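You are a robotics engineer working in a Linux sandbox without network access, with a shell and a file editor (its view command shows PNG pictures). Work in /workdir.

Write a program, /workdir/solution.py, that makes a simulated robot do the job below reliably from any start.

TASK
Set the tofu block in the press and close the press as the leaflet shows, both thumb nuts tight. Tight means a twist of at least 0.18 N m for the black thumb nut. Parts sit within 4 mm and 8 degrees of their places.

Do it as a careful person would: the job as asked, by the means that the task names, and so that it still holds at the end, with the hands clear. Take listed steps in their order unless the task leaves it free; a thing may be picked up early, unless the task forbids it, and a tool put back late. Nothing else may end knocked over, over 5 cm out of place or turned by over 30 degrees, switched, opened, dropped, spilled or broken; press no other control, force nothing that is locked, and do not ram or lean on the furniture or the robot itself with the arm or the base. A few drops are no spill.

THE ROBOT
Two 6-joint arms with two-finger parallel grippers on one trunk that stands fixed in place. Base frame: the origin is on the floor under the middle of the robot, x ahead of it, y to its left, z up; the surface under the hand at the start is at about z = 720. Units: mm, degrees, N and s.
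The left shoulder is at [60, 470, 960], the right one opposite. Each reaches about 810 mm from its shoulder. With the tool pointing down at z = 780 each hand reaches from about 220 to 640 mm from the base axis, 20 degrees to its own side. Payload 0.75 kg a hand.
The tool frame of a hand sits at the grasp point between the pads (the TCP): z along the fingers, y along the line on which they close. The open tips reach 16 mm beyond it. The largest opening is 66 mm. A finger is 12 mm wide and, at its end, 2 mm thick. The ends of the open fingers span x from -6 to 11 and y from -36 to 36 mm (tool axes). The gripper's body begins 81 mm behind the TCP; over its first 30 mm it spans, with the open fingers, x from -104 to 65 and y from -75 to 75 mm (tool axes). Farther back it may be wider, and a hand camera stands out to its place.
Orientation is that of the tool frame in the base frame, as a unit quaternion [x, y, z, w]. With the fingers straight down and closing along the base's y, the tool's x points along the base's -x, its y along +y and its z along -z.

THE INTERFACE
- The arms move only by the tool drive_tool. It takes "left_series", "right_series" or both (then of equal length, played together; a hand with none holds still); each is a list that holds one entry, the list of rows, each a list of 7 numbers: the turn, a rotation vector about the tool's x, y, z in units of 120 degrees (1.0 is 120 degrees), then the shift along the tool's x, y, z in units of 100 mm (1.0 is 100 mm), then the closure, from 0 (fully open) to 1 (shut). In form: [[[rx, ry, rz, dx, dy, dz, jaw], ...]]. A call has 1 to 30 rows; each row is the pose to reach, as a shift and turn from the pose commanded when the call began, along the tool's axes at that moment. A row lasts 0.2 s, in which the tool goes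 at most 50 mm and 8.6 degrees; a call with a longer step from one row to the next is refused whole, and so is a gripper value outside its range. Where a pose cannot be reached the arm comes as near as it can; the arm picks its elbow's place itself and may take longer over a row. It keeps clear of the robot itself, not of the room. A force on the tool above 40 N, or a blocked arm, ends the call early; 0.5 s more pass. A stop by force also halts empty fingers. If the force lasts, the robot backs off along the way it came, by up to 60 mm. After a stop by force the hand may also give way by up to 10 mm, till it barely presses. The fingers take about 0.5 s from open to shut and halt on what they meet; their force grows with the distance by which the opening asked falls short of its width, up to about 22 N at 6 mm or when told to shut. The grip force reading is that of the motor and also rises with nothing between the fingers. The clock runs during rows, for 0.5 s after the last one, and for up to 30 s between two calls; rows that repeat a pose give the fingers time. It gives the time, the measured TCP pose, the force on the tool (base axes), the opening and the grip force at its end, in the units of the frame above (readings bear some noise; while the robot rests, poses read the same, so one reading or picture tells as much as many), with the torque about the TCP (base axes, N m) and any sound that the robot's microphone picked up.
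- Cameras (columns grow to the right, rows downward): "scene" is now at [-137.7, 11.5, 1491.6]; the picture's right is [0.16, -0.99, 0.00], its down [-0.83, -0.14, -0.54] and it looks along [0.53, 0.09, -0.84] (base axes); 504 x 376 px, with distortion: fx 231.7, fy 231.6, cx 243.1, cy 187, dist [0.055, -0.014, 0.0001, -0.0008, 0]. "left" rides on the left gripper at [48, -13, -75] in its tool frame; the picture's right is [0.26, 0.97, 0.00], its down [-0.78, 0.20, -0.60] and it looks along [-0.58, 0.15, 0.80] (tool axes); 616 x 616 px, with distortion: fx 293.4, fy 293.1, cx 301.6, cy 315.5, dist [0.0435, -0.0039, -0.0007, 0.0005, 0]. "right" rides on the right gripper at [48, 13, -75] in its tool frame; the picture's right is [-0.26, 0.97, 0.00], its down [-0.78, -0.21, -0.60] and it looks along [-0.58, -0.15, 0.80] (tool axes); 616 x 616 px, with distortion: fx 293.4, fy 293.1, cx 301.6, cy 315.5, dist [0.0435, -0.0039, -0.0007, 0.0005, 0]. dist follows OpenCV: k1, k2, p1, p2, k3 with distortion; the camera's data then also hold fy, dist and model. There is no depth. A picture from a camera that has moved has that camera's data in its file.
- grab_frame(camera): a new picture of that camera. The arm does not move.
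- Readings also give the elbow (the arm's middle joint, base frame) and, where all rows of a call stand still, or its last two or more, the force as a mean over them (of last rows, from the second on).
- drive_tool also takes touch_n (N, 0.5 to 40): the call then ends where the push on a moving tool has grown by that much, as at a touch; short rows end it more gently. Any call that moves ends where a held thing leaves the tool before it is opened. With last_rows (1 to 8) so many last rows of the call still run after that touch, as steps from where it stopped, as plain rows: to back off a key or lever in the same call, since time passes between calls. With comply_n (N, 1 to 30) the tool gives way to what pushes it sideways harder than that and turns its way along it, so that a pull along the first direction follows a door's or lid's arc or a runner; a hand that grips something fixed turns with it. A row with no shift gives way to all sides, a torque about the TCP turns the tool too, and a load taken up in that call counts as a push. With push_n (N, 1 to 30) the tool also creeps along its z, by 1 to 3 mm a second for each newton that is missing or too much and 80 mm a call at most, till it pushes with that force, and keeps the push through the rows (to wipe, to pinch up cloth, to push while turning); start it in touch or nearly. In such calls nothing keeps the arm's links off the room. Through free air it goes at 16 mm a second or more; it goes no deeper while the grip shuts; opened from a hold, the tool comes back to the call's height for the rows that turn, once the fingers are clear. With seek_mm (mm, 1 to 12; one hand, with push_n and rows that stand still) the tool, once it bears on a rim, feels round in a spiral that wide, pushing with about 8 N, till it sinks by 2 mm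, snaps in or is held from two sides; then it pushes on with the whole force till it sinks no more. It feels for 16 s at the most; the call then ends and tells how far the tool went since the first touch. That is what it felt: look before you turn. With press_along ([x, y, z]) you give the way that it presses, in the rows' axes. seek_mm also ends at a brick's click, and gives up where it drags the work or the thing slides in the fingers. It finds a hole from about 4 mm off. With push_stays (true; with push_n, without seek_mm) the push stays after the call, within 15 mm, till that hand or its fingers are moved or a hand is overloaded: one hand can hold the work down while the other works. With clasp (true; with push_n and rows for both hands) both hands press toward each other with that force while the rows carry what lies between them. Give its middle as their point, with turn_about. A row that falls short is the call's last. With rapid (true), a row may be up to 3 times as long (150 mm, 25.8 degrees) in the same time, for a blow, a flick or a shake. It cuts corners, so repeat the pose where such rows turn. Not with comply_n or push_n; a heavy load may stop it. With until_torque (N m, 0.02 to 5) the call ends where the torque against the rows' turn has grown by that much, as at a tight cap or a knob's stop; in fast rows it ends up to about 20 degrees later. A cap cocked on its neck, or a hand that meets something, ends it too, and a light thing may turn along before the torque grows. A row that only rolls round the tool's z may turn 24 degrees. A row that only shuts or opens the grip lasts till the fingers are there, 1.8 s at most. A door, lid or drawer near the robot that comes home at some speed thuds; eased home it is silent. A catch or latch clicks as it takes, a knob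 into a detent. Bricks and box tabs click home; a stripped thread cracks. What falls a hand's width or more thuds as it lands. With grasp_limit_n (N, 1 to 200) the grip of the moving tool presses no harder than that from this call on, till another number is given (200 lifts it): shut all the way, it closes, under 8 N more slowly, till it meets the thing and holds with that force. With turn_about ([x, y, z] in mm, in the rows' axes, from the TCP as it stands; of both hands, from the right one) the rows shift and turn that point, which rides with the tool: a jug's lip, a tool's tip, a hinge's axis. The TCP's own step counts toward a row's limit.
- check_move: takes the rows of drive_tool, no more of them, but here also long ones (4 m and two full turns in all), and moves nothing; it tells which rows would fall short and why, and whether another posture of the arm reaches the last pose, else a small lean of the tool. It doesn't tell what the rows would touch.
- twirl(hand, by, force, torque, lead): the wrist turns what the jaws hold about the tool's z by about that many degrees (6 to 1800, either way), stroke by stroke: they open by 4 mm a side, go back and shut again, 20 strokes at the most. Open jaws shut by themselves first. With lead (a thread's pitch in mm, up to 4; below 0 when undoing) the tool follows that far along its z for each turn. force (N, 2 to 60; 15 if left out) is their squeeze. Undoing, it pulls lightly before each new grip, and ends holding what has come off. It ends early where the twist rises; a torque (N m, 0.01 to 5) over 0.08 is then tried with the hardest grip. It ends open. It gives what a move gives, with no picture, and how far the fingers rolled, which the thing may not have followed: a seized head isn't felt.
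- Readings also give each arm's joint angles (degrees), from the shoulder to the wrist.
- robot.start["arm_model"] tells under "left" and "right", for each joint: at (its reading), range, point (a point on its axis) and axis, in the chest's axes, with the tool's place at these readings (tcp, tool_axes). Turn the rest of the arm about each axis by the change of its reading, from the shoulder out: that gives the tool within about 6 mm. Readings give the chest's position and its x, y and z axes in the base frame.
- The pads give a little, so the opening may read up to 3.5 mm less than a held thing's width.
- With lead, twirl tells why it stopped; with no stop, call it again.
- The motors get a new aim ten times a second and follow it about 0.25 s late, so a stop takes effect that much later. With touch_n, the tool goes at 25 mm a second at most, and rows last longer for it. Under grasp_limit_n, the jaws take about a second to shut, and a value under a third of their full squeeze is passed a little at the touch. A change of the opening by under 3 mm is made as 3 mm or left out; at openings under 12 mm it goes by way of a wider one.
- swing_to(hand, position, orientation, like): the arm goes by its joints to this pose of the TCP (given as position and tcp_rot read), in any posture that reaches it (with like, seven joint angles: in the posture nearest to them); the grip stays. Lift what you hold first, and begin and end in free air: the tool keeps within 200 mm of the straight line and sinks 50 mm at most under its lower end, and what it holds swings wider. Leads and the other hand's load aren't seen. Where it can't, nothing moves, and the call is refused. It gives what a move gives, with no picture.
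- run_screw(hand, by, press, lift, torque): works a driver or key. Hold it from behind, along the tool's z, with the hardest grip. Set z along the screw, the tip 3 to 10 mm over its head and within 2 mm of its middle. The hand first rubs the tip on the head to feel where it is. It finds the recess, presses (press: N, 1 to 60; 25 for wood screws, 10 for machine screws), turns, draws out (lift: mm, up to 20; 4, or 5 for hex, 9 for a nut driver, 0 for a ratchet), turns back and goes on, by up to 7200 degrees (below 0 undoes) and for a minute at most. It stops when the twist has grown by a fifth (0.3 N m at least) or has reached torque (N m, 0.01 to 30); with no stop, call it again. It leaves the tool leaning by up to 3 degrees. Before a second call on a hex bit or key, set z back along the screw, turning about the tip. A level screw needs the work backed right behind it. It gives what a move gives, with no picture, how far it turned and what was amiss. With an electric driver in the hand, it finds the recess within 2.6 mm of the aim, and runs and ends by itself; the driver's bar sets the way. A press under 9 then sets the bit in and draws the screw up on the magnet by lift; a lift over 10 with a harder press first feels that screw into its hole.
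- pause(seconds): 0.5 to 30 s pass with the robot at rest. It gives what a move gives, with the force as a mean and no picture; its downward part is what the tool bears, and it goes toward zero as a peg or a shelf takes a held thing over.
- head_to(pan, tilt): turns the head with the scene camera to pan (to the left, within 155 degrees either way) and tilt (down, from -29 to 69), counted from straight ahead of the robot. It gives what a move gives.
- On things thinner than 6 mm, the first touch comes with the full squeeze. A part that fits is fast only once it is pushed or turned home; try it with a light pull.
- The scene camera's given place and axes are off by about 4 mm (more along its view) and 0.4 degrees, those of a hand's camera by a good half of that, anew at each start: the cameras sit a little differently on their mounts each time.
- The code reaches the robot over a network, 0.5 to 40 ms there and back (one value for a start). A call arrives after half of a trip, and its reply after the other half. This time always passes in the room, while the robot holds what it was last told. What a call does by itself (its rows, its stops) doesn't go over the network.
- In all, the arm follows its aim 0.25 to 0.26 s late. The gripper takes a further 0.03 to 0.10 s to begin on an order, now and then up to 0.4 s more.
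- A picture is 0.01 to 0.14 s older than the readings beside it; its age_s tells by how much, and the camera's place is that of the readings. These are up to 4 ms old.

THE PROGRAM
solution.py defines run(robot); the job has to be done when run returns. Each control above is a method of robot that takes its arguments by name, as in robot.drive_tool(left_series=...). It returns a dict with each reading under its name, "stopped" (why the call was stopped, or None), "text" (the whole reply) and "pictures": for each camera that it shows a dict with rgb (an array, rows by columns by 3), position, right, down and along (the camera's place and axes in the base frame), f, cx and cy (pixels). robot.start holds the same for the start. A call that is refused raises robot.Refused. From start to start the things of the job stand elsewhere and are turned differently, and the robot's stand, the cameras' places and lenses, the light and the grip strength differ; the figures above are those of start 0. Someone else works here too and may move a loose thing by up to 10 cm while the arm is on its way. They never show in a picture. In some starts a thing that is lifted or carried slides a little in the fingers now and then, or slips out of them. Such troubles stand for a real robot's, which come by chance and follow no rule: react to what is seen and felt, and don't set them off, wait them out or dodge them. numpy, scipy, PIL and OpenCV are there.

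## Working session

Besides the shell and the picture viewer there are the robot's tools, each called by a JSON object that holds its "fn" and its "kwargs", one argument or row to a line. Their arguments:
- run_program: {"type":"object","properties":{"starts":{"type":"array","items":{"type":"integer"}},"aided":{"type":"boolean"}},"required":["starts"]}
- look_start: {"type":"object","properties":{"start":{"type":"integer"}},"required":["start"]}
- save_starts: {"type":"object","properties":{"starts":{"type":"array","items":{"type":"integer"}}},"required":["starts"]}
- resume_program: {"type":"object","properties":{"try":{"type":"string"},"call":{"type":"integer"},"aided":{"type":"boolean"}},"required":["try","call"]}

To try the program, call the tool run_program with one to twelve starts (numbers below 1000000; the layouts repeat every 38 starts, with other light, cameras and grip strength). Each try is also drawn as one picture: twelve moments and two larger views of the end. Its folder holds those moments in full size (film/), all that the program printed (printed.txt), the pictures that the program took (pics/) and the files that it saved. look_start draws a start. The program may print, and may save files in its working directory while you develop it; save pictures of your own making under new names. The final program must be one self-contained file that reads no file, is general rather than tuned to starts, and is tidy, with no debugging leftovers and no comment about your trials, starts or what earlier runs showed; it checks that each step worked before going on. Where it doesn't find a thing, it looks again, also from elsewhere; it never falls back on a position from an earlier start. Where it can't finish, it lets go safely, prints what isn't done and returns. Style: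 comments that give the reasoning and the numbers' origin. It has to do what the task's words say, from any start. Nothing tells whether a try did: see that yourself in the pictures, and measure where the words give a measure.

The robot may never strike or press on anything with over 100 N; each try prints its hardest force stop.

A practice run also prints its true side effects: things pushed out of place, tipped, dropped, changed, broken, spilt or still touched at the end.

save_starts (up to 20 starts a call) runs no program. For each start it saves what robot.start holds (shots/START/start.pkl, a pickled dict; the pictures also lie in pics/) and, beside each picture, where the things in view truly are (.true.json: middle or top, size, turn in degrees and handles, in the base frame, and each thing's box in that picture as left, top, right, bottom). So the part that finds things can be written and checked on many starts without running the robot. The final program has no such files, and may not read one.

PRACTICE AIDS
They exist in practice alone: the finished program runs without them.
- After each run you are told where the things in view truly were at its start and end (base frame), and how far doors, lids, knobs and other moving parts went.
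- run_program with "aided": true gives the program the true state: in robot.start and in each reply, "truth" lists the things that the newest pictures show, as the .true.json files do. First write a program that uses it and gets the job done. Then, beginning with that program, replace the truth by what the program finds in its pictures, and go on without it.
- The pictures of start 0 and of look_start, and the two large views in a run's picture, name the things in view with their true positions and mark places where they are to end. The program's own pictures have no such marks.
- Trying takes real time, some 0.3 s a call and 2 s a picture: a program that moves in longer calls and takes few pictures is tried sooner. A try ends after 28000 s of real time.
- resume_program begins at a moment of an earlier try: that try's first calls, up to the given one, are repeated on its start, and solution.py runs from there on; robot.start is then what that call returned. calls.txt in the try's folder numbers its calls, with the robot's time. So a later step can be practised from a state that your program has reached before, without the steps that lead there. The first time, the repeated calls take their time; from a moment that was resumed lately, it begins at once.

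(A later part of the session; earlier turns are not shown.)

```bash
cd /workdir; cat src/e_world.py
```

```text
# ---------------------------------------------------------------- where things and hands truly are

TABLE, BOARD_TOP = 720.0, 729.0
# Shape, and the turn after which the thing looks the same (0: any).
KINDS = {'board': (board_shape, 360), 'base': (base_shape, 180), 'bar': (bar_shape, 180), 'basket': (basket_shape, 180),
         'tofu': (tofu_shape, 180), 'plate': (plate_shape, 180), 'nut': (nut_shape, 60), 'collar': (collar_shape, 0)}

# An arm's errors and their standard deviations: the joints' zeros, the part of these that changes
# from pose to pose, the sag under the arm's weight, and the camera's seat on the hand.
ZERO, SLACK, SAG, SEAT = slice(0, 6), slice(6, 12), slice(12, 18), slice(18, 24)
ARM_DOUBT = np.array([1, 1.5, 1.5, 2.5, 2.5, 2.5] + [0.12, 0.15, 0.2, 0.2, 0.2, 0.2]
                     + [0, 0.5, 0.5, 0.5, 0.5, 0] + [2.5, 2, 3, 0.25, 0.25, 0.25])


def gravity(q):
    """Torque of the arm's weight on each joint, as a share of its greatest."""
    fore = turn('y', q[1] + q[2])
    hand = fore @ turn('z', q[3]) @ turn('y', q[4])
    wrist = np.cross(hand[:, 2], [0, 0, -1])
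    elbow = 0.83 * fore[0, 2] + 0.17 * wrist[1]
    return np.array([0, 0.6 * np.sin(np.radians(q[1] + 11)) + 0.4 * elbow, elbow, wrist @ fore[:, 2], wrist @ hand[:, 1], 0])


class Thing:
    def __init__(self, kind, first):
        self.kind, self.slot = kind, slice(first, first + 6)
        self.shape, self.period = KINDS[kind][0](), KINDS[kind][1]
        self.T = None                                       # pose in the parent's frame, once it is found
        self.parent = None                                  # None for the room, an arm, or another thing
        self.seen = False                                   # in the newest picture
        self.sure = False                                   # a hand camera has confirmed it
        self.post = None                                    # once it is in the press: -1 or 1 on a post, else 0
        self.came_from = None                               # its pose when it was last taken up
        self.twist = 0.0                                    # what a nut has withstood (N m)


class World:
    """A Kalman filter over the arms' errors and the things' poses, fed by the hand cameras."""

    def __init__(self, robot):
        self.robot = robot
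        self.left, self.right = self.arms = [Arm(robot, 'left'), Arm(robot, 'right')]
        kinds = ['base', 'board', 'bar', 'plate', 'tofu', 'basket', 'nut', 'nut', 'collar', 'collar']
        self.things = [Thing(kind, 48 + 6 * n) for n, kind in enumerate(kinds)]
        self.base, self.board, self.bar, self.plate, self.tofu, self.basket = self.things[:6]
        self.nuts, self.collars = self.things[6:8], self.things[8:]
        self.x = np.zeros(48 + 6 * len(kinds))
        self.P = np.diag(np.r_[ARM_DOUBT, ARM_DOUBT, np.zeros(6 * len(kinds))] ** 2)
        for n, arm in enumerate(self.arms):
            data = robot.start['pictures'][arm.side]
            axes = Rotation.from_matrix(np.c_[data['right'], data['down'], data['along']]).as_matrix()
            arm.slot, arm.looked_from = slice(24 * n, 24 * n + 24), arm.q
            arm.seat = inv(forward(arm.side, arm.q)) @ pose(data['position'], axes)

    # -- poses

    def joint_error(self, arm, q, x=None):
        e = (self.x if x is None else x)[arm.slot]
        return e[ZERO] + e[SLACK] + e[SAG] * gravity(q)

    def tool(self, arm, x=None):
        return forward(arm.side, arm.q + self.joint_error(arm, arm.q, x))

    def camera(self, arm, x=None):
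        return self.tool(arm, x) @ from_six((self.x if x is None else x)[arm.slot][SEAT]) @ arm.seat

    def where(self, body, x=None):
        if body is None or isinstance(body, Arm):
            return np.eye(4) if body is None else self.tool(body, x)
        return self.where(body.parent, x) @ body.T @ from_six((self.x if x is None else x)[body.slot])

    def known(self):
        return [thing for thing in self.things if thing.T is not None]

    def put(self, thing, T, doubt, parent=None):
        """Start anew on a thing: it is at T in the room, give or take doubt, and moves with parent."""
        thing.parent, thing.T = parent, inv(self.where(parent)) @ T
        self.x[thing.slot], self.P[thing.slot], self.P[:, thing.slot] = 0, 0, 0
        self.loosen(thing, doubt)

    def loosen(self, thing, doubt):
        self.P[thing.slot, thing.slot] += np.diag(np.square(doubt, dtype=float))

    # -- the filter

    def linear(self, arm, body):
        """A body's pose in an arm's camera, and how that changes with the filter's state."""
        T = inv(self.camera(arm)) @ self.where(body)
        used, link = set(range(arm.slot.start, arm.slot.stop)), body
        while link is not None:
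            used |= set(range(link.slot.start, link.slot.stop))
            link = None if isinstance(link, Arm) else link.parent
        rate = np.zeros((6, len(self.x)))
        for k in used:
            x = self.x.copy()
            x[k] += 0.01
            rate[:, k] = to_six(inv(T) @ inv(self.camera(arm, x)) @ self.where(body, x)) / 0.01
        return T, rate

    def measure(self, picture, arm, body, shape, start=None, reaches=(6, 4, 3, 2), least=0.62):
        """Fit a body in the picture. If its edges match, and the pose is a likely one, learn from it."""
        expected, rate = self.linear(arm, body)
        spread = rate @ self.P @ rate.T + 1e-6 * np.eye(6)
        if start is None:
            start = picture.near(shape, expected, spread)
        result = None if start is None else picture.fit(shape, expected, spread, start, reaches)
        if result is None:
            return False
        T, information, matched = result
        change = to_six(inv(expected) @ T)
        self.last = (matched, change @ np.linalg.solve(spread, change))
        if matched < least or change @ np.linalg.solve(spread, change) > 40:
            return False
        before = self.x.copy()
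        for again in range(3):
            self.x = before + self.P @ rate.T @ np.linalg.solve(spread, change + rate @ (self.x - before))
            if np.abs(change).max() < 1.5:
                break
            expected, rate = self.linear(arm, body)
            spread, change = rate @ self.P @ rate.T + 1e-6 * np.eye(6), to_six(inv(expected) @ T)
        gain = self.P @ rate.T
        self.P -= gain @ np.linalg.solve(np.eye(6) + information @ spread, information) @ gain.T
        self.P = (self.P + self.P.T) / 2
        for thing in self.known():
            thing.T = thing.T @ from_six(self.x[thing.slot])
            self.x[thing.slot] = 0
        return True

    def calibrate(self, arm, data):
        """Find the camera's seat from the outline of the open fingers."""
        picture, fingers = Picture(data), fingers_shape(arm.opening)
        T = inv(self.camera(arm)) @ self.tool(arm)
        _, start = picture.scan(fingers, T, grid(span(7, 0.7), span(6, 0.7), span(9, 1), [0], [0], [0]), 2)
        return self.measure(picture, arm, arm, fingers, start, (5, 4, 3, 2), 0.8)

    def blocks(self, view, thing, head=False):
        return [(other.shape, view @ self.where(other)) for other in self.known()
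                if other not in (thing, self.board) and (other.sure or head) and (thing.sure or other.parent is not thing)]

    def stage(self, picture, arm, thing):
        """Tell the picture what may hide the thing."""
        view = inv(self.camera(arm))
        picture.blocks = self.blocks(view, thing) + [(picture.fingers, view @ self.tool(arm))]

    def observe(self, arm, data):
        """Take in a picture: follow up all known things in it."""
        keep = 0.9 * np.exp(-np.abs(arm.q - arm.looked_from).max() / 25)
        arm.looked_from, slack = arm.q, np.arange(len(self.x))[arm.slot][SLACK]
        self.x[slack] *= keep
        self.P[slack] *= keep
        self.P[:, slack] *= keep
        self.P[slack, slack] += (1 - keep ** 2) * ARM_DOUBT[SLACK] ** 2
        picture = Picture(data)
        picture.fingers = fingers_shape(arm.opening)
        for thing in self.known():
            self.stage(picture, arm, thing)
            self.last = None
            thing.seen = self.large(picture, thing, inv(self.camera(arm)) @ self.where(thing)) and self.measure(
                picture, arm, thing, thing.shape, least=0.62 if thing.sure else 0.7)
            thing.sure |= thing.seen
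            thing.last = self.last
        return picture

    # -- finding things

    def resting(self, thing, place, yaw):
        """The poses in which a thing may lie about a place, each with its doubt."""
        x, y = place[:2]
        if thing is self.board:
            return [(flat(x, y, TABLE, yaw), [4, 4, 0.1, 0.02, 0.02, 1])]
        if thing is self.base:
            return [(flat(x, y, BOARD_TOP, yaw), [8, 8, 0.1, 0.03, 0.03, 8])]
        if thing is self.bar:                               # on its rests, or beside them
            return [(flat(x, y, BOARD_TOP + 9, yaw), [8, 8, 3, 0.5, 0.5, 8])]
        outward = -unit(slopes(lambda p: self.on_board(p[None]), place)[0])
        over = -self.on_board(place)
        radius = np.max(apply(flat(0, 0, 0, yaw), thing.shape.cloud[thing.shape.cloud[:, 2] < 3]) @ outward)
        found = [(flat(x, y, z, yaw), [8, 8, 0.3, 0.2, 0.2, 8])
                 for z, fits in ((BOARD_TOP, over < 8), (TABLE, over > radius - 8)) if fits]
        if -8 < over < radius + 8:                          # tipped over the board's edge, with its rim on the table
            sine = (BOARD_TOP - TABLE) / (radius + np.clip(over, 3, radius))
            tipped = from_six(np.r_[x, y, TABLE + radius * sine, np.cross([0, 0, 1], outward) * np.degrees(np.arcsin(sine))])
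            found.append((tipped @ flat(0, 0, 0, yaw), [8, 8, 3, 6, 6, 8]))
        return found

    def on_board(self, points):
        """How far points lie within the board's outline."""
        return np.min([340, 165] - np.abs(apply(inv(self.where(self.board)), points)[..., :2]), axis=-1)

    def blobs(self, picture, view, thing):
        """Places where a patch of the thing's size and colour stands out, each with how plainly."""
        core = thing.shape.high[1]
        radius = np.linalg.norm(thing.shape.high[:2]) if thing.period > 60 else core
        cell = 4.0 if radius > 90 else 2.5
        xs, ys = 430 + span(270, cell), span(300 if thing is self.base else 560, cell)
        points = level(grid(xs, ys), BOARD_TOP + min(thing.shape.high[2] / 2, 20))
        seen = apply(view, points)
        pixels = picture.project(seen)
        valid = picture.inside(pixels)
        valid[valid] = picture.hidden(unit(seen[valid])) > np.linalg.norm(seen[valid], axis=1) + 25
        valid = cv2.erode(valid.reshape(len(xs), -1).astype(np.float32), np.ones((5, 5)))
        colour = cv2.remap(picture.feature(thing.shape.tone), pixels.reshape(len(xs), -1, 2).astype(np.float32), None, cv2.INTER_LINEAR)

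        # Keep only what is narrower than the thing, with board and table each on its own level.
        square, parts = np.ones((2 * int((1.3 * core + 8) / cell) + 1,) * 2), [valid > 0]
        if self.board.T is not None:
            eye = inv(view)[:3, 3]
            inside = self.on_board(eye + (points - eye) * (BOARD_TOP - eye[2]) / (points[0, 2] - eye[2])).reshape(valid.shape)
            parts = [(valid > 0) & (inside > 0), (valid > 0) & (inside <= 0)]
        ground = [cv2.dilate(cv2.erode(np.where(part, cv2.GaussianBlur(colour, (0, 0), 1), 9), square), square) for part in parts]
        colour = np.select(parts, [np.maximum(colour - g, 0) for g in ground])
        x, y = np.meshgrid(span(1.2 * radius + 14, cell), span(1.2 * radius + 14, cell))
        r = np.hypot(x, y)

        def mean(where):
            kernel = where.astype(np.float32) / where.sum()
            share = cv2.filter2D(valid, -1, kernel, borderType=cv2.BORDER_CONSTANT)
            return cv2.filter2D(colour * valid, -1, kernel, borderType=cv2.BORDER_CONSTANT) / (share + 1e-3), share

        # The patch must stand out from each side; a strip in the picture does so from two only.
        middle, share = mean(r <= core)
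        ring = (r > 1.1 * radius + 4) & (r < 1.2 * radius + 14)
        sides = [mean(ring & (a > 2 * np.abs(b))) for a, b in ((x, y), (-x, y), (y, x), (-y, x))]
        score = (middle - np.max([value * (part > 0.2) for value, part in sides], axis=0)) * share * (share > 0.45)
        if self.board.T is not None:                        # the leaflet and other tables lie beyond these bounds
            own = apply(inv(self.where(self.board)), points)
            score *= np.all(np.abs(own[:, :2]) < [460, 190], axis=1).reshape(score.shape)
        peaks = (score == cv2.dilate(score, np.ones((13, 13)))) & (score > 0.015)
        return sorted(zip(score[peaks], points[peaks.ravel()]), key=lambda pair: -pair[0])[:4]

    def candidates(self, picture, view, thing):
        """Score, pose and doubt of each place at which the picture seems to show a thing, the best first."""
        if thing is self.board:                             # the press stands on it, both along the table
            places, reach, size = [(1, self.where(self.base)[:3, 3])], 150, 150
            yaws = np.arange(-96, -83, 1)
        elif thing is self.base and thing.T is not None:    # it has been moved; its ends must not be mixed up
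            places, reach, size = [(1, self.where(thing)[:3, 3])], 125, 230
            yaws = yaw_of(self.where(thing)) + span(60, 4)
        else:
            size = 2 * np.linalg.norm(thing.shape.high[:2])
            places, reach = self.blobs(picture, view, thing), 0.25 * size + 2
            yaws = np.arange(0, thing.period or 1, 5 if thing.period > 60 else 10)
        found = []
        for plain, place in places:
            pixel = np.linalg.norm(apply(view, place)) / picture.focal[0]
            blur = max(0.8, 0.02 * size / pixel)
            shifts = span(reach, 1.2 * blur * pixel)
            moves = grid(shifts, shifts, [0], [0], [0], [0])
            scans = [(*picture.scan(thing.shape, view @ T, moves, blur), doubt)
                     for yaw in yaws for T, doubt in self.resting(thing, place, yaw)]
            score, T, doubt = max(scans, key=lambda scan: scan[0])
            if T is not None:
                found.append((score * plain / (plain + 0.3), inv(view) @ T, doubt))
        return sorted(found, key=lambda candidate: -candidate[0])

    def overview(self, data):
        """Find what is missing in a picture of the head camera. That is too coarse for a fit, and
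        its errors of place and axes shift all that it finds alike."""
        picture = Picture(data)
        view = inv(pose(data['position'], np.c_[data['right'], data['down'], data['along']]))
        common = np.zeros((len(self.x), 2))
        for thing in self.things:
            if thing.T is None and (thing is self.base or self.base.T is not None):
                picture.blocks = self.blocks(view, thing, True)
                for score, T, doubt in self.candidates(picture, view, thing):
                    if score > 0.07 and not self.clashes(thing, T):
                        self.put(thing, T, [4, 4, *doubt[2:]])
                        common[thing.slot.start:thing.slot.start + 3] = T[:2, :3].T * [8, 6]
                        break
        self.P += common @ common.T

    def find(self, picture, arm, thing):
        """Search a hand camera's picture for a thing that isn't known, or isn't where it was."""
        view = inv(self.camera(arm))
        self.stage(picture, arm, thing)
        kept = thing.T, thing.parent, self.P.copy()

        def guesses():
            if thing.T is not None:                         # most often it has only been nudged
                yield self.where(thing), [5, 5, 3, 4, 4, 6] if thing.parent else [5, 5, 0.3, 0.2, 0.2, 6], thing.parent
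            for score, T, doubt in self.candidates(picture, view, thing):
                if score > 0.05 and self.in_view(picture, thing, view @ T) > 0.6 and not any(o.sure for o in self.clashes(thing, T)):
                    yield T, doubt, None

        for guess in guesses():
            self.put(thing, *guess)
            if self.measure(picture, arm, thing, thing.shape, least=0.72):
                thing.seen = thing.sure = True
                thing.post = thing.post if thing.parent else None
                for other in self.clashes(thing, self.where(thing)):
                    other.T = other.T if other.sure or other.parent or other is self.base else None
                return True
            thing.T, thing.parent, self.P = kept[0], kept[1], kept[2].copy()
        return False

    def review(self, picture, arm):
        """Search the picture for all loose things that are missing, or not where it should show them."""
        for thing in self.things:
            if thing.seen or thing.parent in self.arms or (thing.sure and thing.post is not None) \
                    or (thing is not self.base and self.base.T is None):
                continue
            self.stage(picture, arm, thing)
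            if thing.T is None:
                self.find(picture, arm, thing)
            elif thing is not self.board:
                T = inv(self.camera(arm)) @ self.where(thing)
                if self.in_view(picture, thing, T) > 0.8 and not self.find(picture, arm, thing) and np.linalg.norm(T[:3, 3]) < 320:
                    thing.T, thing.sure = thing.T if thing.sure or thing.parent or thing is self.base else None, False

    def large(self, picture, thing, T):
        """Does the thing, at the pose T in the camera, show large enough to be told?"""
        return thing.shape.high[1] * picture.focal[0] / np.linalg.norm(T[:3, 3]) > 7.5

    def in_view(self, picture, thing, T):
        """Share of a thing's top, at the pose T in the camera, that the picture would show."""
        shape = thing.shape
        points = apply(T, level(grid(*np.linspace(shape.low, shape.high, 7).T[:2]), min(shape.high[2], 30)))
        return self.large(picture, thing, T) * np.mean(picture.inside(picture.project(points))
                                                       & (picture.hidden(unit(points)) > np.linalg.norm(points, axis=1)))

    def clashes(self, thing, T):
        """The known things in whose middle the thing would be at T."""
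        def within(other):
            own = apply(inv(self.where(other)), T[:3, 3])
            return np.all(np.abs(own[:2]) < other.shape.high[:2] + 6) and -12 < own[2] < other.shape.high[2] - 3

        return [other for other in self.known() if self.board not in (thing, other) and other is not thing and within(other)]
```

```bash
cd /workdir; cat src/f_plan.py src/g_move.py
```

```text
# ---------------------------------------------------------------- how to hold things, and where

REACH = 592                                                 # of the wrist; it leaves the elbow 25 degrees of bend
TIP = np.array([2.0, 0, 15.75])                             # the middle between the fingertips

# Per kind: the least opening that shows it held, the opening before and after, and the grip.
# Tofu keeps a dent from 7 N on, so it is squeezed by some 10 mm only. The base is pinched
# aslant, so a hard grip would tip it.
HOLD = {'base': (2, 26, (0, 6)), 'basket': (1, 22, (0, 200)), 'tofu': (43, 66, (44, 8.5, True)), 'plate': (12, 36, (0, 200)),
        'bar': (26, 50, (0, 200)), 'collar': (21, 42, (0, 200)), 'nut': (27, 52, (0, 200))}

# Height of each part's underside in the closed press: floor 7, basket's bottom 4, tofu 36,
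# plate with rib 28, bar 12, collar 10. Then the height at which it first meets what guides it.
SEATS = {'basket': (7, 13), 'tofu': (11, 53), 'plate': (47, 53), 'bar': (75, POST_TOP), 'collar': (87, POST_TOP), 'nut': (97, POST_TOP)}

RESTS = rests_shape()
Route = namedtuple('Route', 'cost arm grip end')


@cache
def grips(kind):
    """Tool poses in a thing's frame, each with its cost, the cheapest first. The fingers may lean
    about the line on which they close, since the pads stay flat, best so that the camera comes to
    look from above. Leaning across that line is a last resort."""
    leans, slants = (0, 6, -6, 12, -12, 18, -18, 24, -24, 30, -30), (0, 6, -6)
    if kind == 'base':                                      # by the middle of a long rim, leaning clear of the posts
        spots = [((x, 56 * k, 9), a, k * (1 if a else -1) * slant, abs(x) / 3 + slant)
                 for x in (0, 12, -12) for k in (1, -1) for a in (0, 180) for slant in (12, 18, 24, 30)]
        leans, slants = (0, 6, -6), (0,)
    elif kind == 'basket':                                  # by a long wall, with most of it before the camera
        spots = [((32 * k, 31.5 * j, 27), 90 - 90 * k, 0, 0) for k in (1, -1) for j in (1, -1)]
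    elif kind == 'bar':
        spots = [((x, 0, z), a, 0, abs(x) / 2.5 + 2 * z + 4) for x in (0, 12, -12, 24, -24) for z in (-2, 4) for a in (0, 180)]
    elif kind in ('tofu', 'plate'):                         # the tofu's fingers come to stand in the basket's slots
        spots = [((0, 0, 15 if kind == 'tofu' else 10), a, 0, 0) for a in (0, 180)]
    else:                                                   # a nut where it is narrowest to the touch
        spots = [((0, 0, 6 if kind == 'nut' else 3.5), a, 0, 0) for a in range(0, 360, 60 if kind == 'nut' else 15)]
        slants = (0,)
    tip = TIP * [0, 1, 1] if kind == 'nut' else TIP         # a nut has to lie on the wrist's axis
    found = [(cost + abs(lean) + 0.35 * lean + 5 * abs(more),
              pose(point, turn('z', azimuth) @ turn('x', slant + more) @ turn('y', -lean) @ DOWN) @ pose(-tip))
             for point, azimuth, slant, cost in spots for lean in leans for more in slants]
    return sorted(found, key=lambda pair: pair[0])


def alike(thing, T):
    """The poses in which a thing looks as it does at T."""
    return [T @ flat(0, 0, 0, yaw) for yaw in range(0, 360, 15 if thing.period < 180 else 180)]


class Planner(World):
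    """Chooses the arm, the grip and the places for each move."""

    def seat(self, thing, post=0):
        """Where a part belongs, with the base where it is now."""
        return self.where(self.base) @ pose((post * POST_X, 0, SEATS[thing.kind][0]))

    def loose(self):
        return [thing for thing in self.known() if thing.parent is None and thing not in (self.base, self.board)]

    def obstacles(self, but):
        return [(thing.shape, self.where(thing) if thing.post is None else self.seat(thing, thing.post))
                for thing in self.known() if thing is not but and thing is not self.board]

    def strain(self, arm, T, thing, obstacles):
        """Cost of having the open hand at T: for a stretched arm, a wrist near its stops, little room."""
        long, q = stretch(arm.side, T), backward(arm.side, T)
        if not 230 < long < REACH or abs(q[5]) > 158 or not 18 < q[4] < 120 or abs(q[3]) > 75:
            return np.inf
        hand = hand_shape(HOLD[thing.kind][1])
        board = self.where(self.board)
        room = min(gap(hand, T, *other) for other in obstacles + [(RESTS, board)])
        points = apply(inv(board) @ T, hand.cloud)
        room = min(room, np.min(205 + 0.25 * points[:, 2] - points[:, 1]))      # the leaflet leans back behind the board
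        under = np.where(np.all(np.abs(points[:, :2]) < [342, 167], axis=1), BOARD_TOP - TABLE, 0)
        if room < 1 or np.any(points[:, 2] < under + 0.4):
            return np.inf
        return 3 * max(0, 10 - room) + 15 * max(0, 2.5 - room) + max(0, long - 575) / 3 + max(0, abs(q[5]) - 100) / 10

    def route(self, thing, start, goal, upright=False, obstacles=None):
        """The best arm, grip and goal pose to take a thing from start to goal, with the cost; or None."""
        obstacles, best = self.obstacles(thing) if obstacles is None else obstacles, None
        goals = [goal] if thing is self.base else alike(thing, goal)

        def strain(arm, T, G):                              # a hand that holds the base must clear what stands on it
            riding = [(part.shape, T @ part.T) for part in self.known() if part.parent is thing]
            return self.strain(arm, T @ G, thing, obstacles + riding + [(thing.shape, T)] * (thing is self.base))

        for arm in self.arms:
            if max(np.linalg.norm(T[:2, 3] - SHOULDER[arm.side][:2]) for T in (start, goal)) > 780:
                continue
            for cost, G in grips(thing.kind):
                if best and cost >= best.cost or upright and cost > 0:
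                    break
                ends = sorted((end for end in goals if stretch(arm.side, end @ G) < REACH),
                              key=lambda end: abs(backward(arm.side, end @ G)[5]))
                cost += strain(arm, start, G) if ends else np.inf
                for end in ends[:12:1 + len(ends) // 8]:
                    if cost >= (best.cost if best else np.inf):
                        break
                    total = cost + strain(arm, end, G)
                    if total < (best.cost if best else np.inf):
                        best = Route(total, arm, G, end)
        return best

    def stopover(self, thing, goal, reserved=()):
        """A route to another, free place from which the goal (if any) can be reached in one go.
        The reserved shapes are kept clear, too."""
        board, start = self.where(self.board), self.where(thing)
        if not self.route(thing, start, start):
            return None
        narrow = thing.shape.high[1]
        radius = np.linalg.norm(thing.shape.high[:2]) if thing.period > 60 else narrow
        margin = min(radius, narrow + 20) + 6
        places = apply(board, level(grid(span(340 - margin, 12), span(165 - margin, 12)), 9))
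        taken = self.obstacles(thing) + list(reserved) + [(RESTS, board)]
        room = np.min([np.linalg.norm(np.maximum(np.abs(apply(inv(T), places) - (s.low + s.high) / 2) - (s.high - s.low) / 2, 0)[:, :2], axis=1)
                       for s, T in taken], axis=0)

        def beyond(points, arm):
            return np.maximum(np.linalg.norm(points[..., :2] - SHOULDER[arm.side][:2], axis=-1) - 565, 0)

        far = np.linalg.norm(places - start[:3, 3], axis=1)
        cost = np.min([beyond(places, arm) + beyond(start[:3, 3], arm) for arm in self.arms], axis=0)
        if goal is not None:
            cost += 2 * np.min([beyond(places, arm) + beyond(goal[:3, 3], arm) for arm in self.arms], axis=0)
        cost += 2 * np.maximum(radius + 35 - room, 0) + 0.03 * far + np.where((room > narrow + 8) & (far > 30), 0, np.inf)
        if goal is not None and thing.period < 180 and self.bar.post is not None and thing.parent is None:
            places = np.r_[places, apply(self.seat(self.bar), [(x, 0, 12) for x in (0, 22, -22)])]
            cost = np.r_[cost, [30, 31, 31]]                # both arms reach the middle of the fitted bar
        best = None
        for tried in range(30):
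            k = cost.argmin()
            if cost[k] == np.inf or best and tried > 4:
                break
            cost[np.linalg.norm(places - places[k], axis=1) < 20] = np.inf
            for yaw in (0,) if thing.period < 180 else range(0, 180, 30):
                T = flat(*places[k], yaw_of(start) + yaw)
                if thing.period > 60 and min(gap(thing.shape, T, *other) for other in taken) < 10:
                    continue
                there = self.route(thing, start, T)
                onward = there and (goal is None or self.route(thing, there.end, goal, thing.kind == 'nut', taken[:-1]))
                if onward:
                    there = there._replace(cost=there.cost + (0 if goal is None else onward.cost))
                    best = there if not best or there.cost < best.cost else best
        return best

    def workable(self, T, reach):
        """With the base at T, can upright hands set the tofu and turn both nuts, and can the bar get there?"""
        def within(arm, point):
            return stretch(arm.side, downward(apply(T, point), 0)) < reach

        def far(arm, U):
            return np.linalg.norm(U[:2, 3] - SHOULDER[arm.side][:2])

        return (all(any(within(arm, (x, 0, POST_TOP + 25)) for arm in self.arms) for x in (POST_X, -POST_X))
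                and (self.tofu.post is not None or any(within(arm, (0, 0, 45)) and far(arm, self.where(self.tofu)) < 690 for arm in self.arms))
                and (self.bar.post is not None or any(max(far(arm, T), far(arm, self.where(self.bar))) < reach + 90 for arm in self.arms)))

    def work_place(self):
        """The nearest workable place for the base, as a route, with the loose things that are in the way of it
        and the shapes that the base and the hand take on that way."""
        board, start = self.where(self.board), self.where(self.base)
        fixed = [(RESTS, board)] + [(self.bar.shape, self.where(self.bar))] * (self.bar.parent is None)
        loose = [thing for thing in self.loose() if thing is not self.bar]
        yaw = yaw_of(start) + wrap(yaw_of(board) - yaw_of(start), 180)
        goals = [flat(*place, yaw) for place in apply(board, level(grid(span(235, 8), span(104, 8)), 9))]
        goals = sorted((T for T in goals if self.workable(T, REACH - 9)), key=lambda T: np.linalg.norm(T[:3, 3] - start[:3, 3]))
        best = None
        for goal in goals[:60]:
            way = [flat(*(start[:3, 3] + f * (goal[:3, 3] - start[:3, 3])), yaw_of(start) + f * (yaw - yaw_of(start))) for f in (0.33, 0.67, 1)]
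            if min(gap(self.base.shape, T, *other) for T in way for other in fixed) < 10:
                continue
            route = self.route(self.base, start, goal, obstacles=fixed[1:])
            if route:
                swept = [(self.base.shape, T) for T in way] + [(hand_shape(26), T @ route.grip) for T in [start] + way]
                blocking = [thing for thing in loose if min(gap(thing.shape, self.where(thing), *s) for s in swept) < 9]
                cost = route.cost / 2 + np.linalg.norm(goal[:3, 3] - start[:3, 3]) + 60 * (len(blocking) + (self.tofu in blocking))
                if not best or cost < best[0]:
                    best = (cost, route, blocking, swept)
        return best and best[1:]


# ---------------------------------------------------------------- moving hands and things

SAFE = 900.0                                                # height of the TCP at which a load clears the posts

# How far a load may shift and turn about the fingertips (tool axes): as the fingers shut on it,
# from one picture to the next, and when it slides. The flat pads leave it free in their plane only.
SEIZED, CARRIED, SLID = [1.5, 2, 1.5, 1.5, 3, 4], [0.5, 0.1, 0.5, 0.15, 1, 0.15], [5, 0.5, 5, 1, 10, 1]


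def raised(T, height):
    return pose((0, 0, height)) @ T


def parked(side):
    """Beside the board, out of the head camera's and the other hand's way."""
    return downward((300, 430 if side == 'left' else -430, 1000), 0)


class Hands(Planner):
    """Moves that go by what the cameras have shown."""

    def load(self, arm):
        return next((thing for thing in self.known() if thing.parent is arm), None)

    def slide(self, load, doubt):
        about = inv(load.T) @ pose(TIP)
        rate = slopes(lambda v: to_six(about @ from_six(v) @ inv(about)), np.zeros(6)) * doubt
        self.P[load.slot, load.slot] += rate @ rate.T

    def jostle(self):
        """A touch may have shifted the press, and its parts within their play."""
        self.loosen(self.base, [0.5, 0.5, 0, 0, 0, 0.2])
        for thing in self.known():
            if thing.parent is self.base:
                self.loosen(thing, [0.4, 0.4, 0.3, 0.3, 0.3, 0.3])

    def look(self, arm):
        data, load = self.robot.grab_frame(camera=arm.side)['pictures'][arm.side], self.load(arm)
        self.tofu.shape = tofu_shape(min(56, arm.opening + 1) if load is self.tofu else 56)     # it squashes
        if load:
            self.slide(load, CARRIED)
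        picture = self.observe(arm, data)
        if load and not load.seen:
            self.slide(load, SLID)
            self.stage(picture, arm, load)
            load.seen = self.measure(picture, arm, load, load.shape)
        self.review(picture, arm)

    def joints(self, arm, T, roll=0.0):
        """The readings at which the tool truly is at T."""
        true = backward(arm.side, within_reach(arm.side, T, 599), roll)
        return true - self.joint_error(arm, true - self.joint_error(arm, true))

    def go(self, arm, *poses, step=35.0, learn=0.3):
        """Straight from pose to pose."""
        path = [arm.q]
        for T in poses:
            path += arm.line(path[-1], self.joints(arm, T), step)
        arm.follow(path[1:], learn)

    def clear(self, arm, start, goal):
        """Does a hand with its load pass all things on the way between two poses? It strays by up to 7 mm."""
        load = self.load(arm)
        path = arm.line(self.joints(arm, start), self.joints(arm, goal), 15)
        return all(gap(shape, forward(arm.side, q + self.joint_error(arm, q)) @ T, *other) > 14 for q in path
                   for shape, T in ((load.shape, load.T), (hand_shape(round(arm.opening)), np.eye(4)))
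                   for other in self.obstacles(load) + [(RESTS, self.where(self.board))])

    def travel(self, arm, T):
        """Up, over all things and down to T; the other hand makes way first. A load is carried
        no higher than it must be, so that it would not fall far."""
        other = self.arms[arm is self.left]
        if np.linalg.norm(self.tool(other)[:3, 3] - parked(other.side)[:3, 3]) > 60:
            self.park(other)
        now = self.tool(arm)
        if np.linalg.norm(now[:2, 3] - T[:2, 3]) < 15 and np.linalg.norm(rotvec(inv(now) @ T)) < 12:
            return self.go(arm, T)
        for height in [*np.arange(min(now[2, 3], T[2, 3]), SAFE, 20)] * bool(self.load(arm)) + [SAFE]:
            over = [raised(U, max(0, height - U[2, 3])) for U in (now, T)]
            if height == SAFE or self.clear(arm, *over):
                return self.go(arm, *over, T, step=25 if self.load(arm) else 40)

    def park(self, arm):
        now = self.tool(arm)
        self.go(arm, raised(now, max(0, SAFE + 30 - now[2, 3])), parked(arm.side), step=42)

    def settle(self, arm, goal, point, within):
        """Bring a point of the tool plumb over its goal, and the tool to the goal's heading.
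        Returns whether it was there already.

        The wrist does that alone: its joints stick far less than the big ones, and a millimetre
        costs only 0.3 degrees of tilt.
        """
        def miss(wrist):
            q = np.r_[arm.q[:3], wrist]
            T = forward(arm.side, q + self.joint_error(arm, q))
            return np.r_[(apply(T, point) - apply(goal, point))[:2], rotvec(T @ inv(goal))[2]]

        for tries in range(4):
            now = miss(arm.q[3:])
            print('   settle', now.round(2), 'z', round(self.tool(arm)[2, 3] - goal[2, 3], 1))
            if np.linalg.norm(now) < within:
                break
            arm.follow([np.r_[arm.q[:3], arm.q[3:] - np.linalg.solve(slopes(miss, arm.q[3:]), now)]], learn=0.03)
        return tries == 0

    def sink(self, arm, goal, point, step=6.0):
        """Bring a point of the tool down to its goal, with the tool turned as it is. Returns how far short it stays."""
        now = self.tool(arm)
        self.go(arm, pose(apply(goal, point) - apply(now, point)) @ now, step=step, learn=0)
        miss = apply(self.tool(arm), point) - apply(goal, point)
        print('   sink', miss.round(2), arm.reply[arm.side + '_force'])
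        return miss[2]

    def pick(self, arm, thing, G):
        """Take a thing with the grip G."""
        least, opening, grip = HOLD[thing.kind]
        planned = self.where(thing) @ G
        depth = min(thing.shape.high[2], 19 if thing is self.base else 99) - apply(G, TIP)[2]
        self.travel(arm, planned @ pose((0, 0, -depth - 70)))
        for height in (depth + 70, depth + 8):
            if height < depth + 70:
                self.go(arm, self.where(thing) @ G @ pose((0, 0, -height)), step=12)
            self.look(arm)
            change = to_six(inv(planned) @ self.where(thing) @ G) if thing.seen else None
            if change is None or np.linalg.norm(change[:3]) > 12 or np.linalg.norm(change[3:]) > 8:
                raise Setback('the %s is not as it was' % thing.kind)
            arm.grip(opening)
        goal = self.where(thing) @ G
        self.settle(arm, goal @ pose((0, 0, -height)), TIP, 1.2)
        if self.sink(arm, goal, TIP) > 5:
            raise Setback('the fingers do not get round the %s' % thing.kind)
        self.settle(arm, goal, TIP, 1.6)
        thing.came_from, arm.lost = self.where(thing), False
        self.put(thing, thing.came_from, [0.1] * 6, arm)
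        self.slide(thing, SEIZED)
        arm.grip(*grip)
        print('   gripped', arm.opening, arm.reply[arm.side + '_grip_force'])
        if not least < arm.opening < least + 10:
            raise Setback('the fingers have missed the %s' % thing.kind)

    def above(self, thing, goal):
        """How far the highest corner of a thing's underside is over its goal."""
        corners = level(rectangle(*thing.shape.high[:2] * (1 if thing.period > 60 else 0.5)), 0)
        return apply(inv(goal) @ self.where(thing), corners)[:, 2].max()

    def watch(self, arm, thing, support):
        """Look at the load and at what it is to be set on."""
        for _ in range(2):
            self.look(arm)
            if thing.seen and (support is self.board or support.seen):
                return
        raise Setback('the %s is not where it was' % (support if thing.seen else thing).kind)

    def hover(self, arm, thing, support, spot, height):
        """Bring the load to a height plumb over a spot, which is a pose in the support's frame."""
        def goal():
            return raised(self.where(support) @ spot, height) @ inv(thing.T)

        self.go(arm, goal(), step=8)
        for _ in range(2):
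            self.watch(arm, thing, support)
            if self.settle(arm, goal(), thing.T[:3, 3], 0.8 if support is self.base else 4):
                break

    def lower(self, arm, thing, support, spot, height):
        self.sink(arm, raised(self.where(support) @ spot, height) @ inv(thing.T), thing.T[:3, 3], 3.5)
        self.jostle()
        self.watch(arm, thing, support)
        return self.above(thing, self.where(support) @ spot)

    def bring(self, arm, thing, support, spot, height):
        """Lift the load and carry it to a height over a spot."""
        self.go(arm, raised(self.tool(arm), 30), step=8)
        self.look(arm)
        self.travel(arm, raised(self.where(support) @ spot, height) @ inv(thing.T))
        self.watch(arm, thing, support)

    def place(self, arm, thing, support, spot, entry=0):
        """Set the load on a spot; entry is the height over it at which it has to find its way in.
        The arm is soft, so it presses with a few newtons only where the load catches on an edge."""
        self.bring(arm, thing, support, spot, entry + 30)
        for _ in range(4):
            self.hover(arm, thing, support, spot, entry + 8)
            if entry > 10 and self.lower(arm, thing, support, spot, entry - 9) > entry - 2.5:
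                continue
            if self.lower(arm, thing, support, spot, -1.5) < (3.5 if 0 < entry < 10 else 5):
                return self.release(arm, thing, support)
        raise Setback('the %s does not go home' % thing.kind)

    def release(self, arm, thing, support):
        T = self.where(thing)
        if support is self.board:
            self.put(thing, *min(self.resting(thing, T[:3, 3], yaw_of(T)), key=lambda rest: abs(rest[0][2, 3] - T[2, 3])))
        else:
            self.put(thing, T, [1.5] * 6, support)
        thing.sure = False
        arm.grip(max(HOLD[thing.kind][1], min(arm.opening + 10, 66)))
        self.go(arm, self.tool(arm) @ pose((0, 0, -60)), step=15)
        arm.grip(66)
        self.look(arm)

    def put_back(self, arm, thing):
        """Get rid of a load after a setback: where it came from, unless it is no longer held."""
        least = HOLD[thing.kind][0]
        if arm.lost or arm.opening < least:
            self.put(thing, self.where(thing), [9] * 6)
        elif thing is not self.base and np.linalg.norm(self.where(thing)[:3, 3] - thing.came_from[:3, 3]) > 3:
            self.travel(arm, raised(thing.came_from, 40) @ inv(thing.T))
            self.sink(arm, thing.came_from @ inv(thing.T), thing.T[:3, 3])
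        self.release(arm, thing, self.base if thing.came_from[2, 3] > BOARD_TOP + 15 and thing.parent else self.board)

    def peer(self, point, yaw=0):
        """Look at a point on the board from near by, with the nearer hand turned that far from its arm."""
        arm = min(self.arms, key=lambda arm: np.linalg.norm(point[:2] - SHOULDER[arm.side][:2]))
        outward = unit(point[:2] - SHOULDER[arm.side][:2])
        yaw += np.degrees(np.arctan2(outward[1], outward[0]))
        for lean in range(0, 46, 5):
            T = downward((*point[:2], BOARD_TOP), yaw, lean * outward) @ pose((0, 0, -185))
            T = raised(T, max(0, SAFE - T[2, 3]))
            if stretch(arm.side, T) < REACH:
                break
        self.travel(arm, T)
        self.look(arm)
```

```bash
cd /workdir; cat src/h_job.py
```

```text
# ---------------------------------------------------------------- the job

# Places (x, y, z) and headings from which the left hand surveys its half; the right one mirrors them.
SURVEY = ((400, 330, 1000, -90), (400, 130, 1000, -90), (380, 80, 960, -20), (470, 230, 970, 0), (330, 300, 980, 0))

PITCH = 1.25                                                # of the posts' thread (M8)
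SNUG, TIGHT = 0.13, 0.27                                    # N m as read; tight is 0.18, the wrist's friction (0.04) and a margin
STIFFNESS = 0.01                                            # N m by which the twist grows at most with each degree
ROLL = 158                                                  # how far the wrist is rolled either way; its stop is at 174
SETBACKS = 30


class Job(Hands):
    """Does what is due, one step at a time. Each step starts from what the cameras last showed,
    so after a setback the same loop finds the way on."""

    def survey(self):
        for arm in self.arms:
            arm.swing(backward(arm.side, parked(arm.side)))
        self.robot.head_to(pan=0, tilt=55)
        self.overview(self.robot.grab_frame(camera='scene')['pictures']['scene'])
        for arm, side in zip(self.arms, (1, -1)):
            calibrated = False
            for x, y, z, yaw in SURVEY:
                self.travel(arm, downward((x, side * y, z), side * yaw))
                calibrated = calibrated or self.calibrate(arm, self.robot.grab_frame(camera=arm.side)['pictures'][arm.side])
                if calibrated:
                    self.look(arm)
            if not calibrated:
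                raise Setback('the %s camera does not show its fingers' % arm.side)
        self.surveyed = True

    def search(self, thing):
        """Look where it was, then with the head, then all over the table, till a hand camera has it."""
        def places():
            for yaw in (0, 70, -70):
                if thing.T is None:
                    for arm in self.arms:
                        self.park(arm)
                    self.overview(self.robot.grab_frame(camera='scene')['pictures']['scene'])
                if thing.T is not None:
                    yield self.where(thing)[:3, 3], yaw
            middle = 450 if self.board.T is None else self.where(self.board)[0, 3]
            for n, y in enumerate((-390, -240, -80, 80, 240, 390)):
                for x in (-90, 90)[::(-1) ** n]:
                    yield np.array([middle + x, y]), 0

        for place, yaw in places():
            self.peer(place, yaw)
            if thing.sure:
                return
        raise Setback('the %s is nowhere to be seen' % thing.kind)

    def set_aside(self, things, goal=None, reserved=()):
        """Take one of some things to a free place. If they are hemmed in, a neighbour goes first."""
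        others = sorted((thing for thing in self.loose() if thing not in things and thing is not self.bar),
                        key=lambda thing: gap(thing.shape, self.where(thing), things[0].shape, self.where(things[0])))
        for thing in things + others[:2]:
            route = self.stopover(thing, goal if thing in things else None, reserved)
            if route:
                print('== aside', thing.kind, route.arm.side, round(route.cost), route.end[:3, 3].round())
                support = self.base if route.end[2, 3] > BOARD_TOP + 50 else self.board
                spot = inv(self.where(support)) @ route.end
                self.pick(route.arm, thing, route.grip)
                return self.place(route.arm, thing, support, spot)
        raise Setback('no hand gets at the %s' % things[0].kind)

    def pull_up_base(self):
        """Slide the base to where both arms can work on it, once that way is clear."""
        plan = self.work_place()
        if not plan:
            raise Setback('the base cannot be brought within reach')
        route, blocking, swept = plan
        if blocking:
            return self.set_aside(blocking, reserved=swept)
        print('== base', route.arm.side, round(route.cost), route.end[:3, 3].round())
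        self.pick(route.arm, self.base, route.grip)
        self.go(route.arm, route.end @ inv(self.base.T), step=6)
        self.release(route.arm, self.base, self.board)

    def seated(self, thing, post):
        """Is a part in its place? A nut is as soon as it is on the tip of its post."""
        off = inv(self.seat(thing, post)) @ self.where(thing)
        return (np.linalg.norm(off[:2, 3]) < 3.3 and abs(off[2, 3]) < (9.5 if thing.kind == 'nut' else 3) and tilt_of(off) < 6
                and (thing.period < 180 or abs(wrap(yaw_of(off), 180)) < 6))

    def install(self, parts):
        """Put the next of some like parts into the press, or find that it is there."""
        posts = [0] if len(parts) == 1 else [k for k in (1, -1) if all(part.post != k for part in parts)]
        parts = [part for part in parts if part.post is None]
        for part in parts:
            for post in posts:
                if self.seated(part, post):
                    print('== seated', part.kind, to_six(inv(self.seat(part, post)) @ self.where(part)).round(1))
                    part.post = post
                    return self.put(part, self.where(part), [0.3] * 6, self.base)
        pairs = list(zip(sorted(parts, key=lambda part: self.where(part)[1, 3]),
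                         sorted(posts, key=lambda post: self.seat(parts[0], post)[1, 3])))
        for part, post in pairs:
            route = self.route(part, self.where(part), self.seat(part, post), part.kind == 'nut')
            if route:
                print('== install', part.kind, route.arm.side, round(route.cost), to_six(route.grip).round())
                spot = inv(self.where(self.base)) @ route.end
                self.pick(route.arm, part, route.grip)
                if part.kind == 'nut':
                    return self.start_nut(route.arm, part, spot)
                return self.place(route.arm, part, self.base, spot, SEATS[part.kind][1] - SEATS[part.kind][0])
        self.set_aside([part], self.seat(part, post))

    # -- the nuts

    def start_nut(self, arm, nut, spot):
        """The tip of the post goes 2.5 mm into a nut before the thread begins; half a turn then holds it."""
        self.bring(arm, nut, self.base, spot, 40)
        for _ in range(4):
            self.hover(arm, nut, self.base, spot, 18)
            if self.lower(arm, nut, self.base, spot, 5) < 9:
                self.put(nut, self.where(nut), [0.5] * 6, self.base)
                self.turn_nut(arm, nut, ROLL - arm.q[5])
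                arm.grip(HOLD['nut'][1])
                self.check_nut(arm, nut)
                return self.go(arm, raised(self.tool(arm), 60), step=15)
        raise Setback('the nut does not go on its post')

    def turn_nut(self, arm, nut, degrees, **options):
        """Roll the wrist clockwise. Returns the twist that it then feels."""
        nut.T = nut.T @ flat(0, 0, -PITCH * degrees / 360, -degrees)
        self.loosen(nut, np.array([0.2, 0.2, 0.8, 0.2, 0.2, 15]) * np.sqrt(degrees / 300))
        arm.roll(degrees, **options)
        return arm.reply[arm.side + '_moment'][2]

    def tighten(self, arm, nut, wanted):
        """The rest of a stroke, in steps that shrink as the twist grows. The twist counts as it is
        after a rest, since it fades while the nut creeps on. At about 0.5 N m the pads ride over the lobes."""
        twist, degrees, opening = 0, 4, arm.opening
        while arm.q[5] + degrees < ROLL and arm.opening < opening + 0.9:
            slowly = degrees < 25
            twist = self.turn_nut(arm, nut, degrees, **({'step': 6, 'rest': 4} if slowly else {}))
            print('   twist', round(degrees), twist, round(arm.aim[5] - arm.q[5], 2), arm.reply[arm.side + '_force'], arm.opening)
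            if twist >= wanted and slowly:
                break
            degrees = 30 if twist < 0.08 else np.clip((wanted + 0.04 - twist) / STIFFNESS, 4, 20)
        nut.twist = twist if slowly else 0

    def check_nut(self, arm, nut):
        """Roll the open hand back till the camera faces the press, and look. Each stroke drags the base a little."""
        arm.roll(-arm.q[5])
        self.jostle()
        self.loosen(self.base, [2, 2, 0, 0, 0, 2])
        nut.sure = False
        self.watch(arm, nut, self.base)
        print('   nut', to_six(nut.T).round(1), to_six(self.where(self.base))[[0, 1, 5]].round(1))

    def screw(self, nut, height=0, twist=np.inf):
        """Run a nut down to a height, or else till it holds a twist, in strokes of the wrist."""
        def over():
            T = downward(apply(self.where(nut), (0, 0, 6 + TIP[2])), 0)
            return T @ flat(0, 0, 0, -backward(arm.side, T)[5])

        arm = min(self.arms, key=lambda arm: np.linalg.norm(self.where(nut)[:2, 3] - SHOULDER[arm.side][:2]))
        print('== screw', nut.post, height, twist, arm.side)
        self.travel(arm, raised(over(), 45))
        arm.grip(HOLD['nut'][1])
        self.check_nut(arm, nut)
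        for _ in range(12):
            if nut.T[2, 3] < height + 0.3 or nut.twist >= twist:
                return self.go(arm, raised(self.tool(arm), 60), step=15)
            if abs(self.tool(arm)[2, 3] - over()[2, 3]) > 2.5:
                self.go(arm, over(), step=8, learn=0)
            self.settle(arm, over(), TIP * [0, 1, 1], 0.8)
            # Roll back to where the pads meet two dales. Pressing down keeps the base from turning along.
            first = 30 - ROLL if nut.twist < 0.1 else -30
            arm.roll(wrap(yaw_of(inv(self.tool(arm)) @ self.where(nut)) + arm.q[5] - first, 60) + first - arm.q[5])
            arm.grip(0)
            self.go(arm, raised(self.tool(arm), -4), step=4, learn=0)
            if height:
                self.turn_nut(arm, nut, min(ROLL - arm.q[5], (nut.T[2, 3] - height) / PITCH * 360), until_torque=0.25)
            else:
                self.tighten(arm, nut, twist)
            arm.grip(HOLD['nut'][1])
            self.check_nut(arm, nut)
        raise Setback('a nut does not get tight')

    # -- the order of things

    def undone(self):
        parts = [self.basket, self.tofu, self.plate, self.bar, *self.collars, *self.nuts]
        return ['the %s is not in its place' % part.kind for part in parts if part.post is None or not part.sure] \
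            + ['a nut is not tight' for nut in self.nuts if nut.twist < TIGHT]

    def step(self):
        """Do the next thing. Returns False when none is left."""
        if not self.surveyed:
            return self.survey()
        for thing in self.things:
            if not thing.sure:
                print('== search', thing.kind)
                return self.search(thing)
        groups = [group for group in ([self.basket], [self.tofu], [self.plate], [self.bar], self.collars, self.nuts)
                  if any(part.post is None for part in group)]
        if not self.workable(self.where(self.base), REACH - 2 if groups else REACH + 20):
            return self.pull_up_base()
        if groups:
            return self.install(groups[0])
        # One nut alone only tips the bar, and each loads the other. So both are run down to
        # a millimetre or so over their seats, one is made snug, then both are tightened in turn.
        low, high = sorted(self.nuts, key=lambda nut: nut.T[2, 3])
        loose, snug = sorted((high, low), key=lambda nut: nut.twist)
        if snug.twist < SNUG:
            for nut in (low, high):
                if nut.T[2, 3] > 99.2 and not snug.twist:
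                    return self.screw(nut, height=98.5)
            return self.screw(min(self.nuts, key=self.handy), twist=SNUG)
        return loose.twist < TIGHT and self.screw(loose, twist=TIGHT)

    def handy(self, nut):
        return min(np.linalg.norm(self.tool(arm)[:3, 3] - self.where(nut)[:3, 3]) for arm in self.arms)

    def free_hands(self):
        for arm in self.arms:
            if self.load(arm):
                self.put_back(arm, self.load(arm))
            if arm.opening < 62:
                arm.grip(min(arm.opening + 22, 66))
            if self.tool(arm)[2, 3] < SAFE:
                self.go(arm, self.tool(arm) @ pose((0, 0, -60)), step=15)
            arm.grip(66)
        self.jostle()


def run(robot):
    job = Job(robot)
    job.surveyed = False
    setbacks = []
    for _ in range(150):
        try:
            if setbacks and setbacks[-1]:
                job.free_hands()
                setbacks.append(None)
            if len(setbacks) > 2 * SETBACKS or job.step() is False:
                break
        except (Setback, robot.Refused) as setback:
            print('== SETBACK', setback)
            setbacks.append(setback)
    for arm in job.arms:
        job.park(arm)
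    print('; '.join(job.undone()) or 'The press is closed and both nuts are tight.')
```

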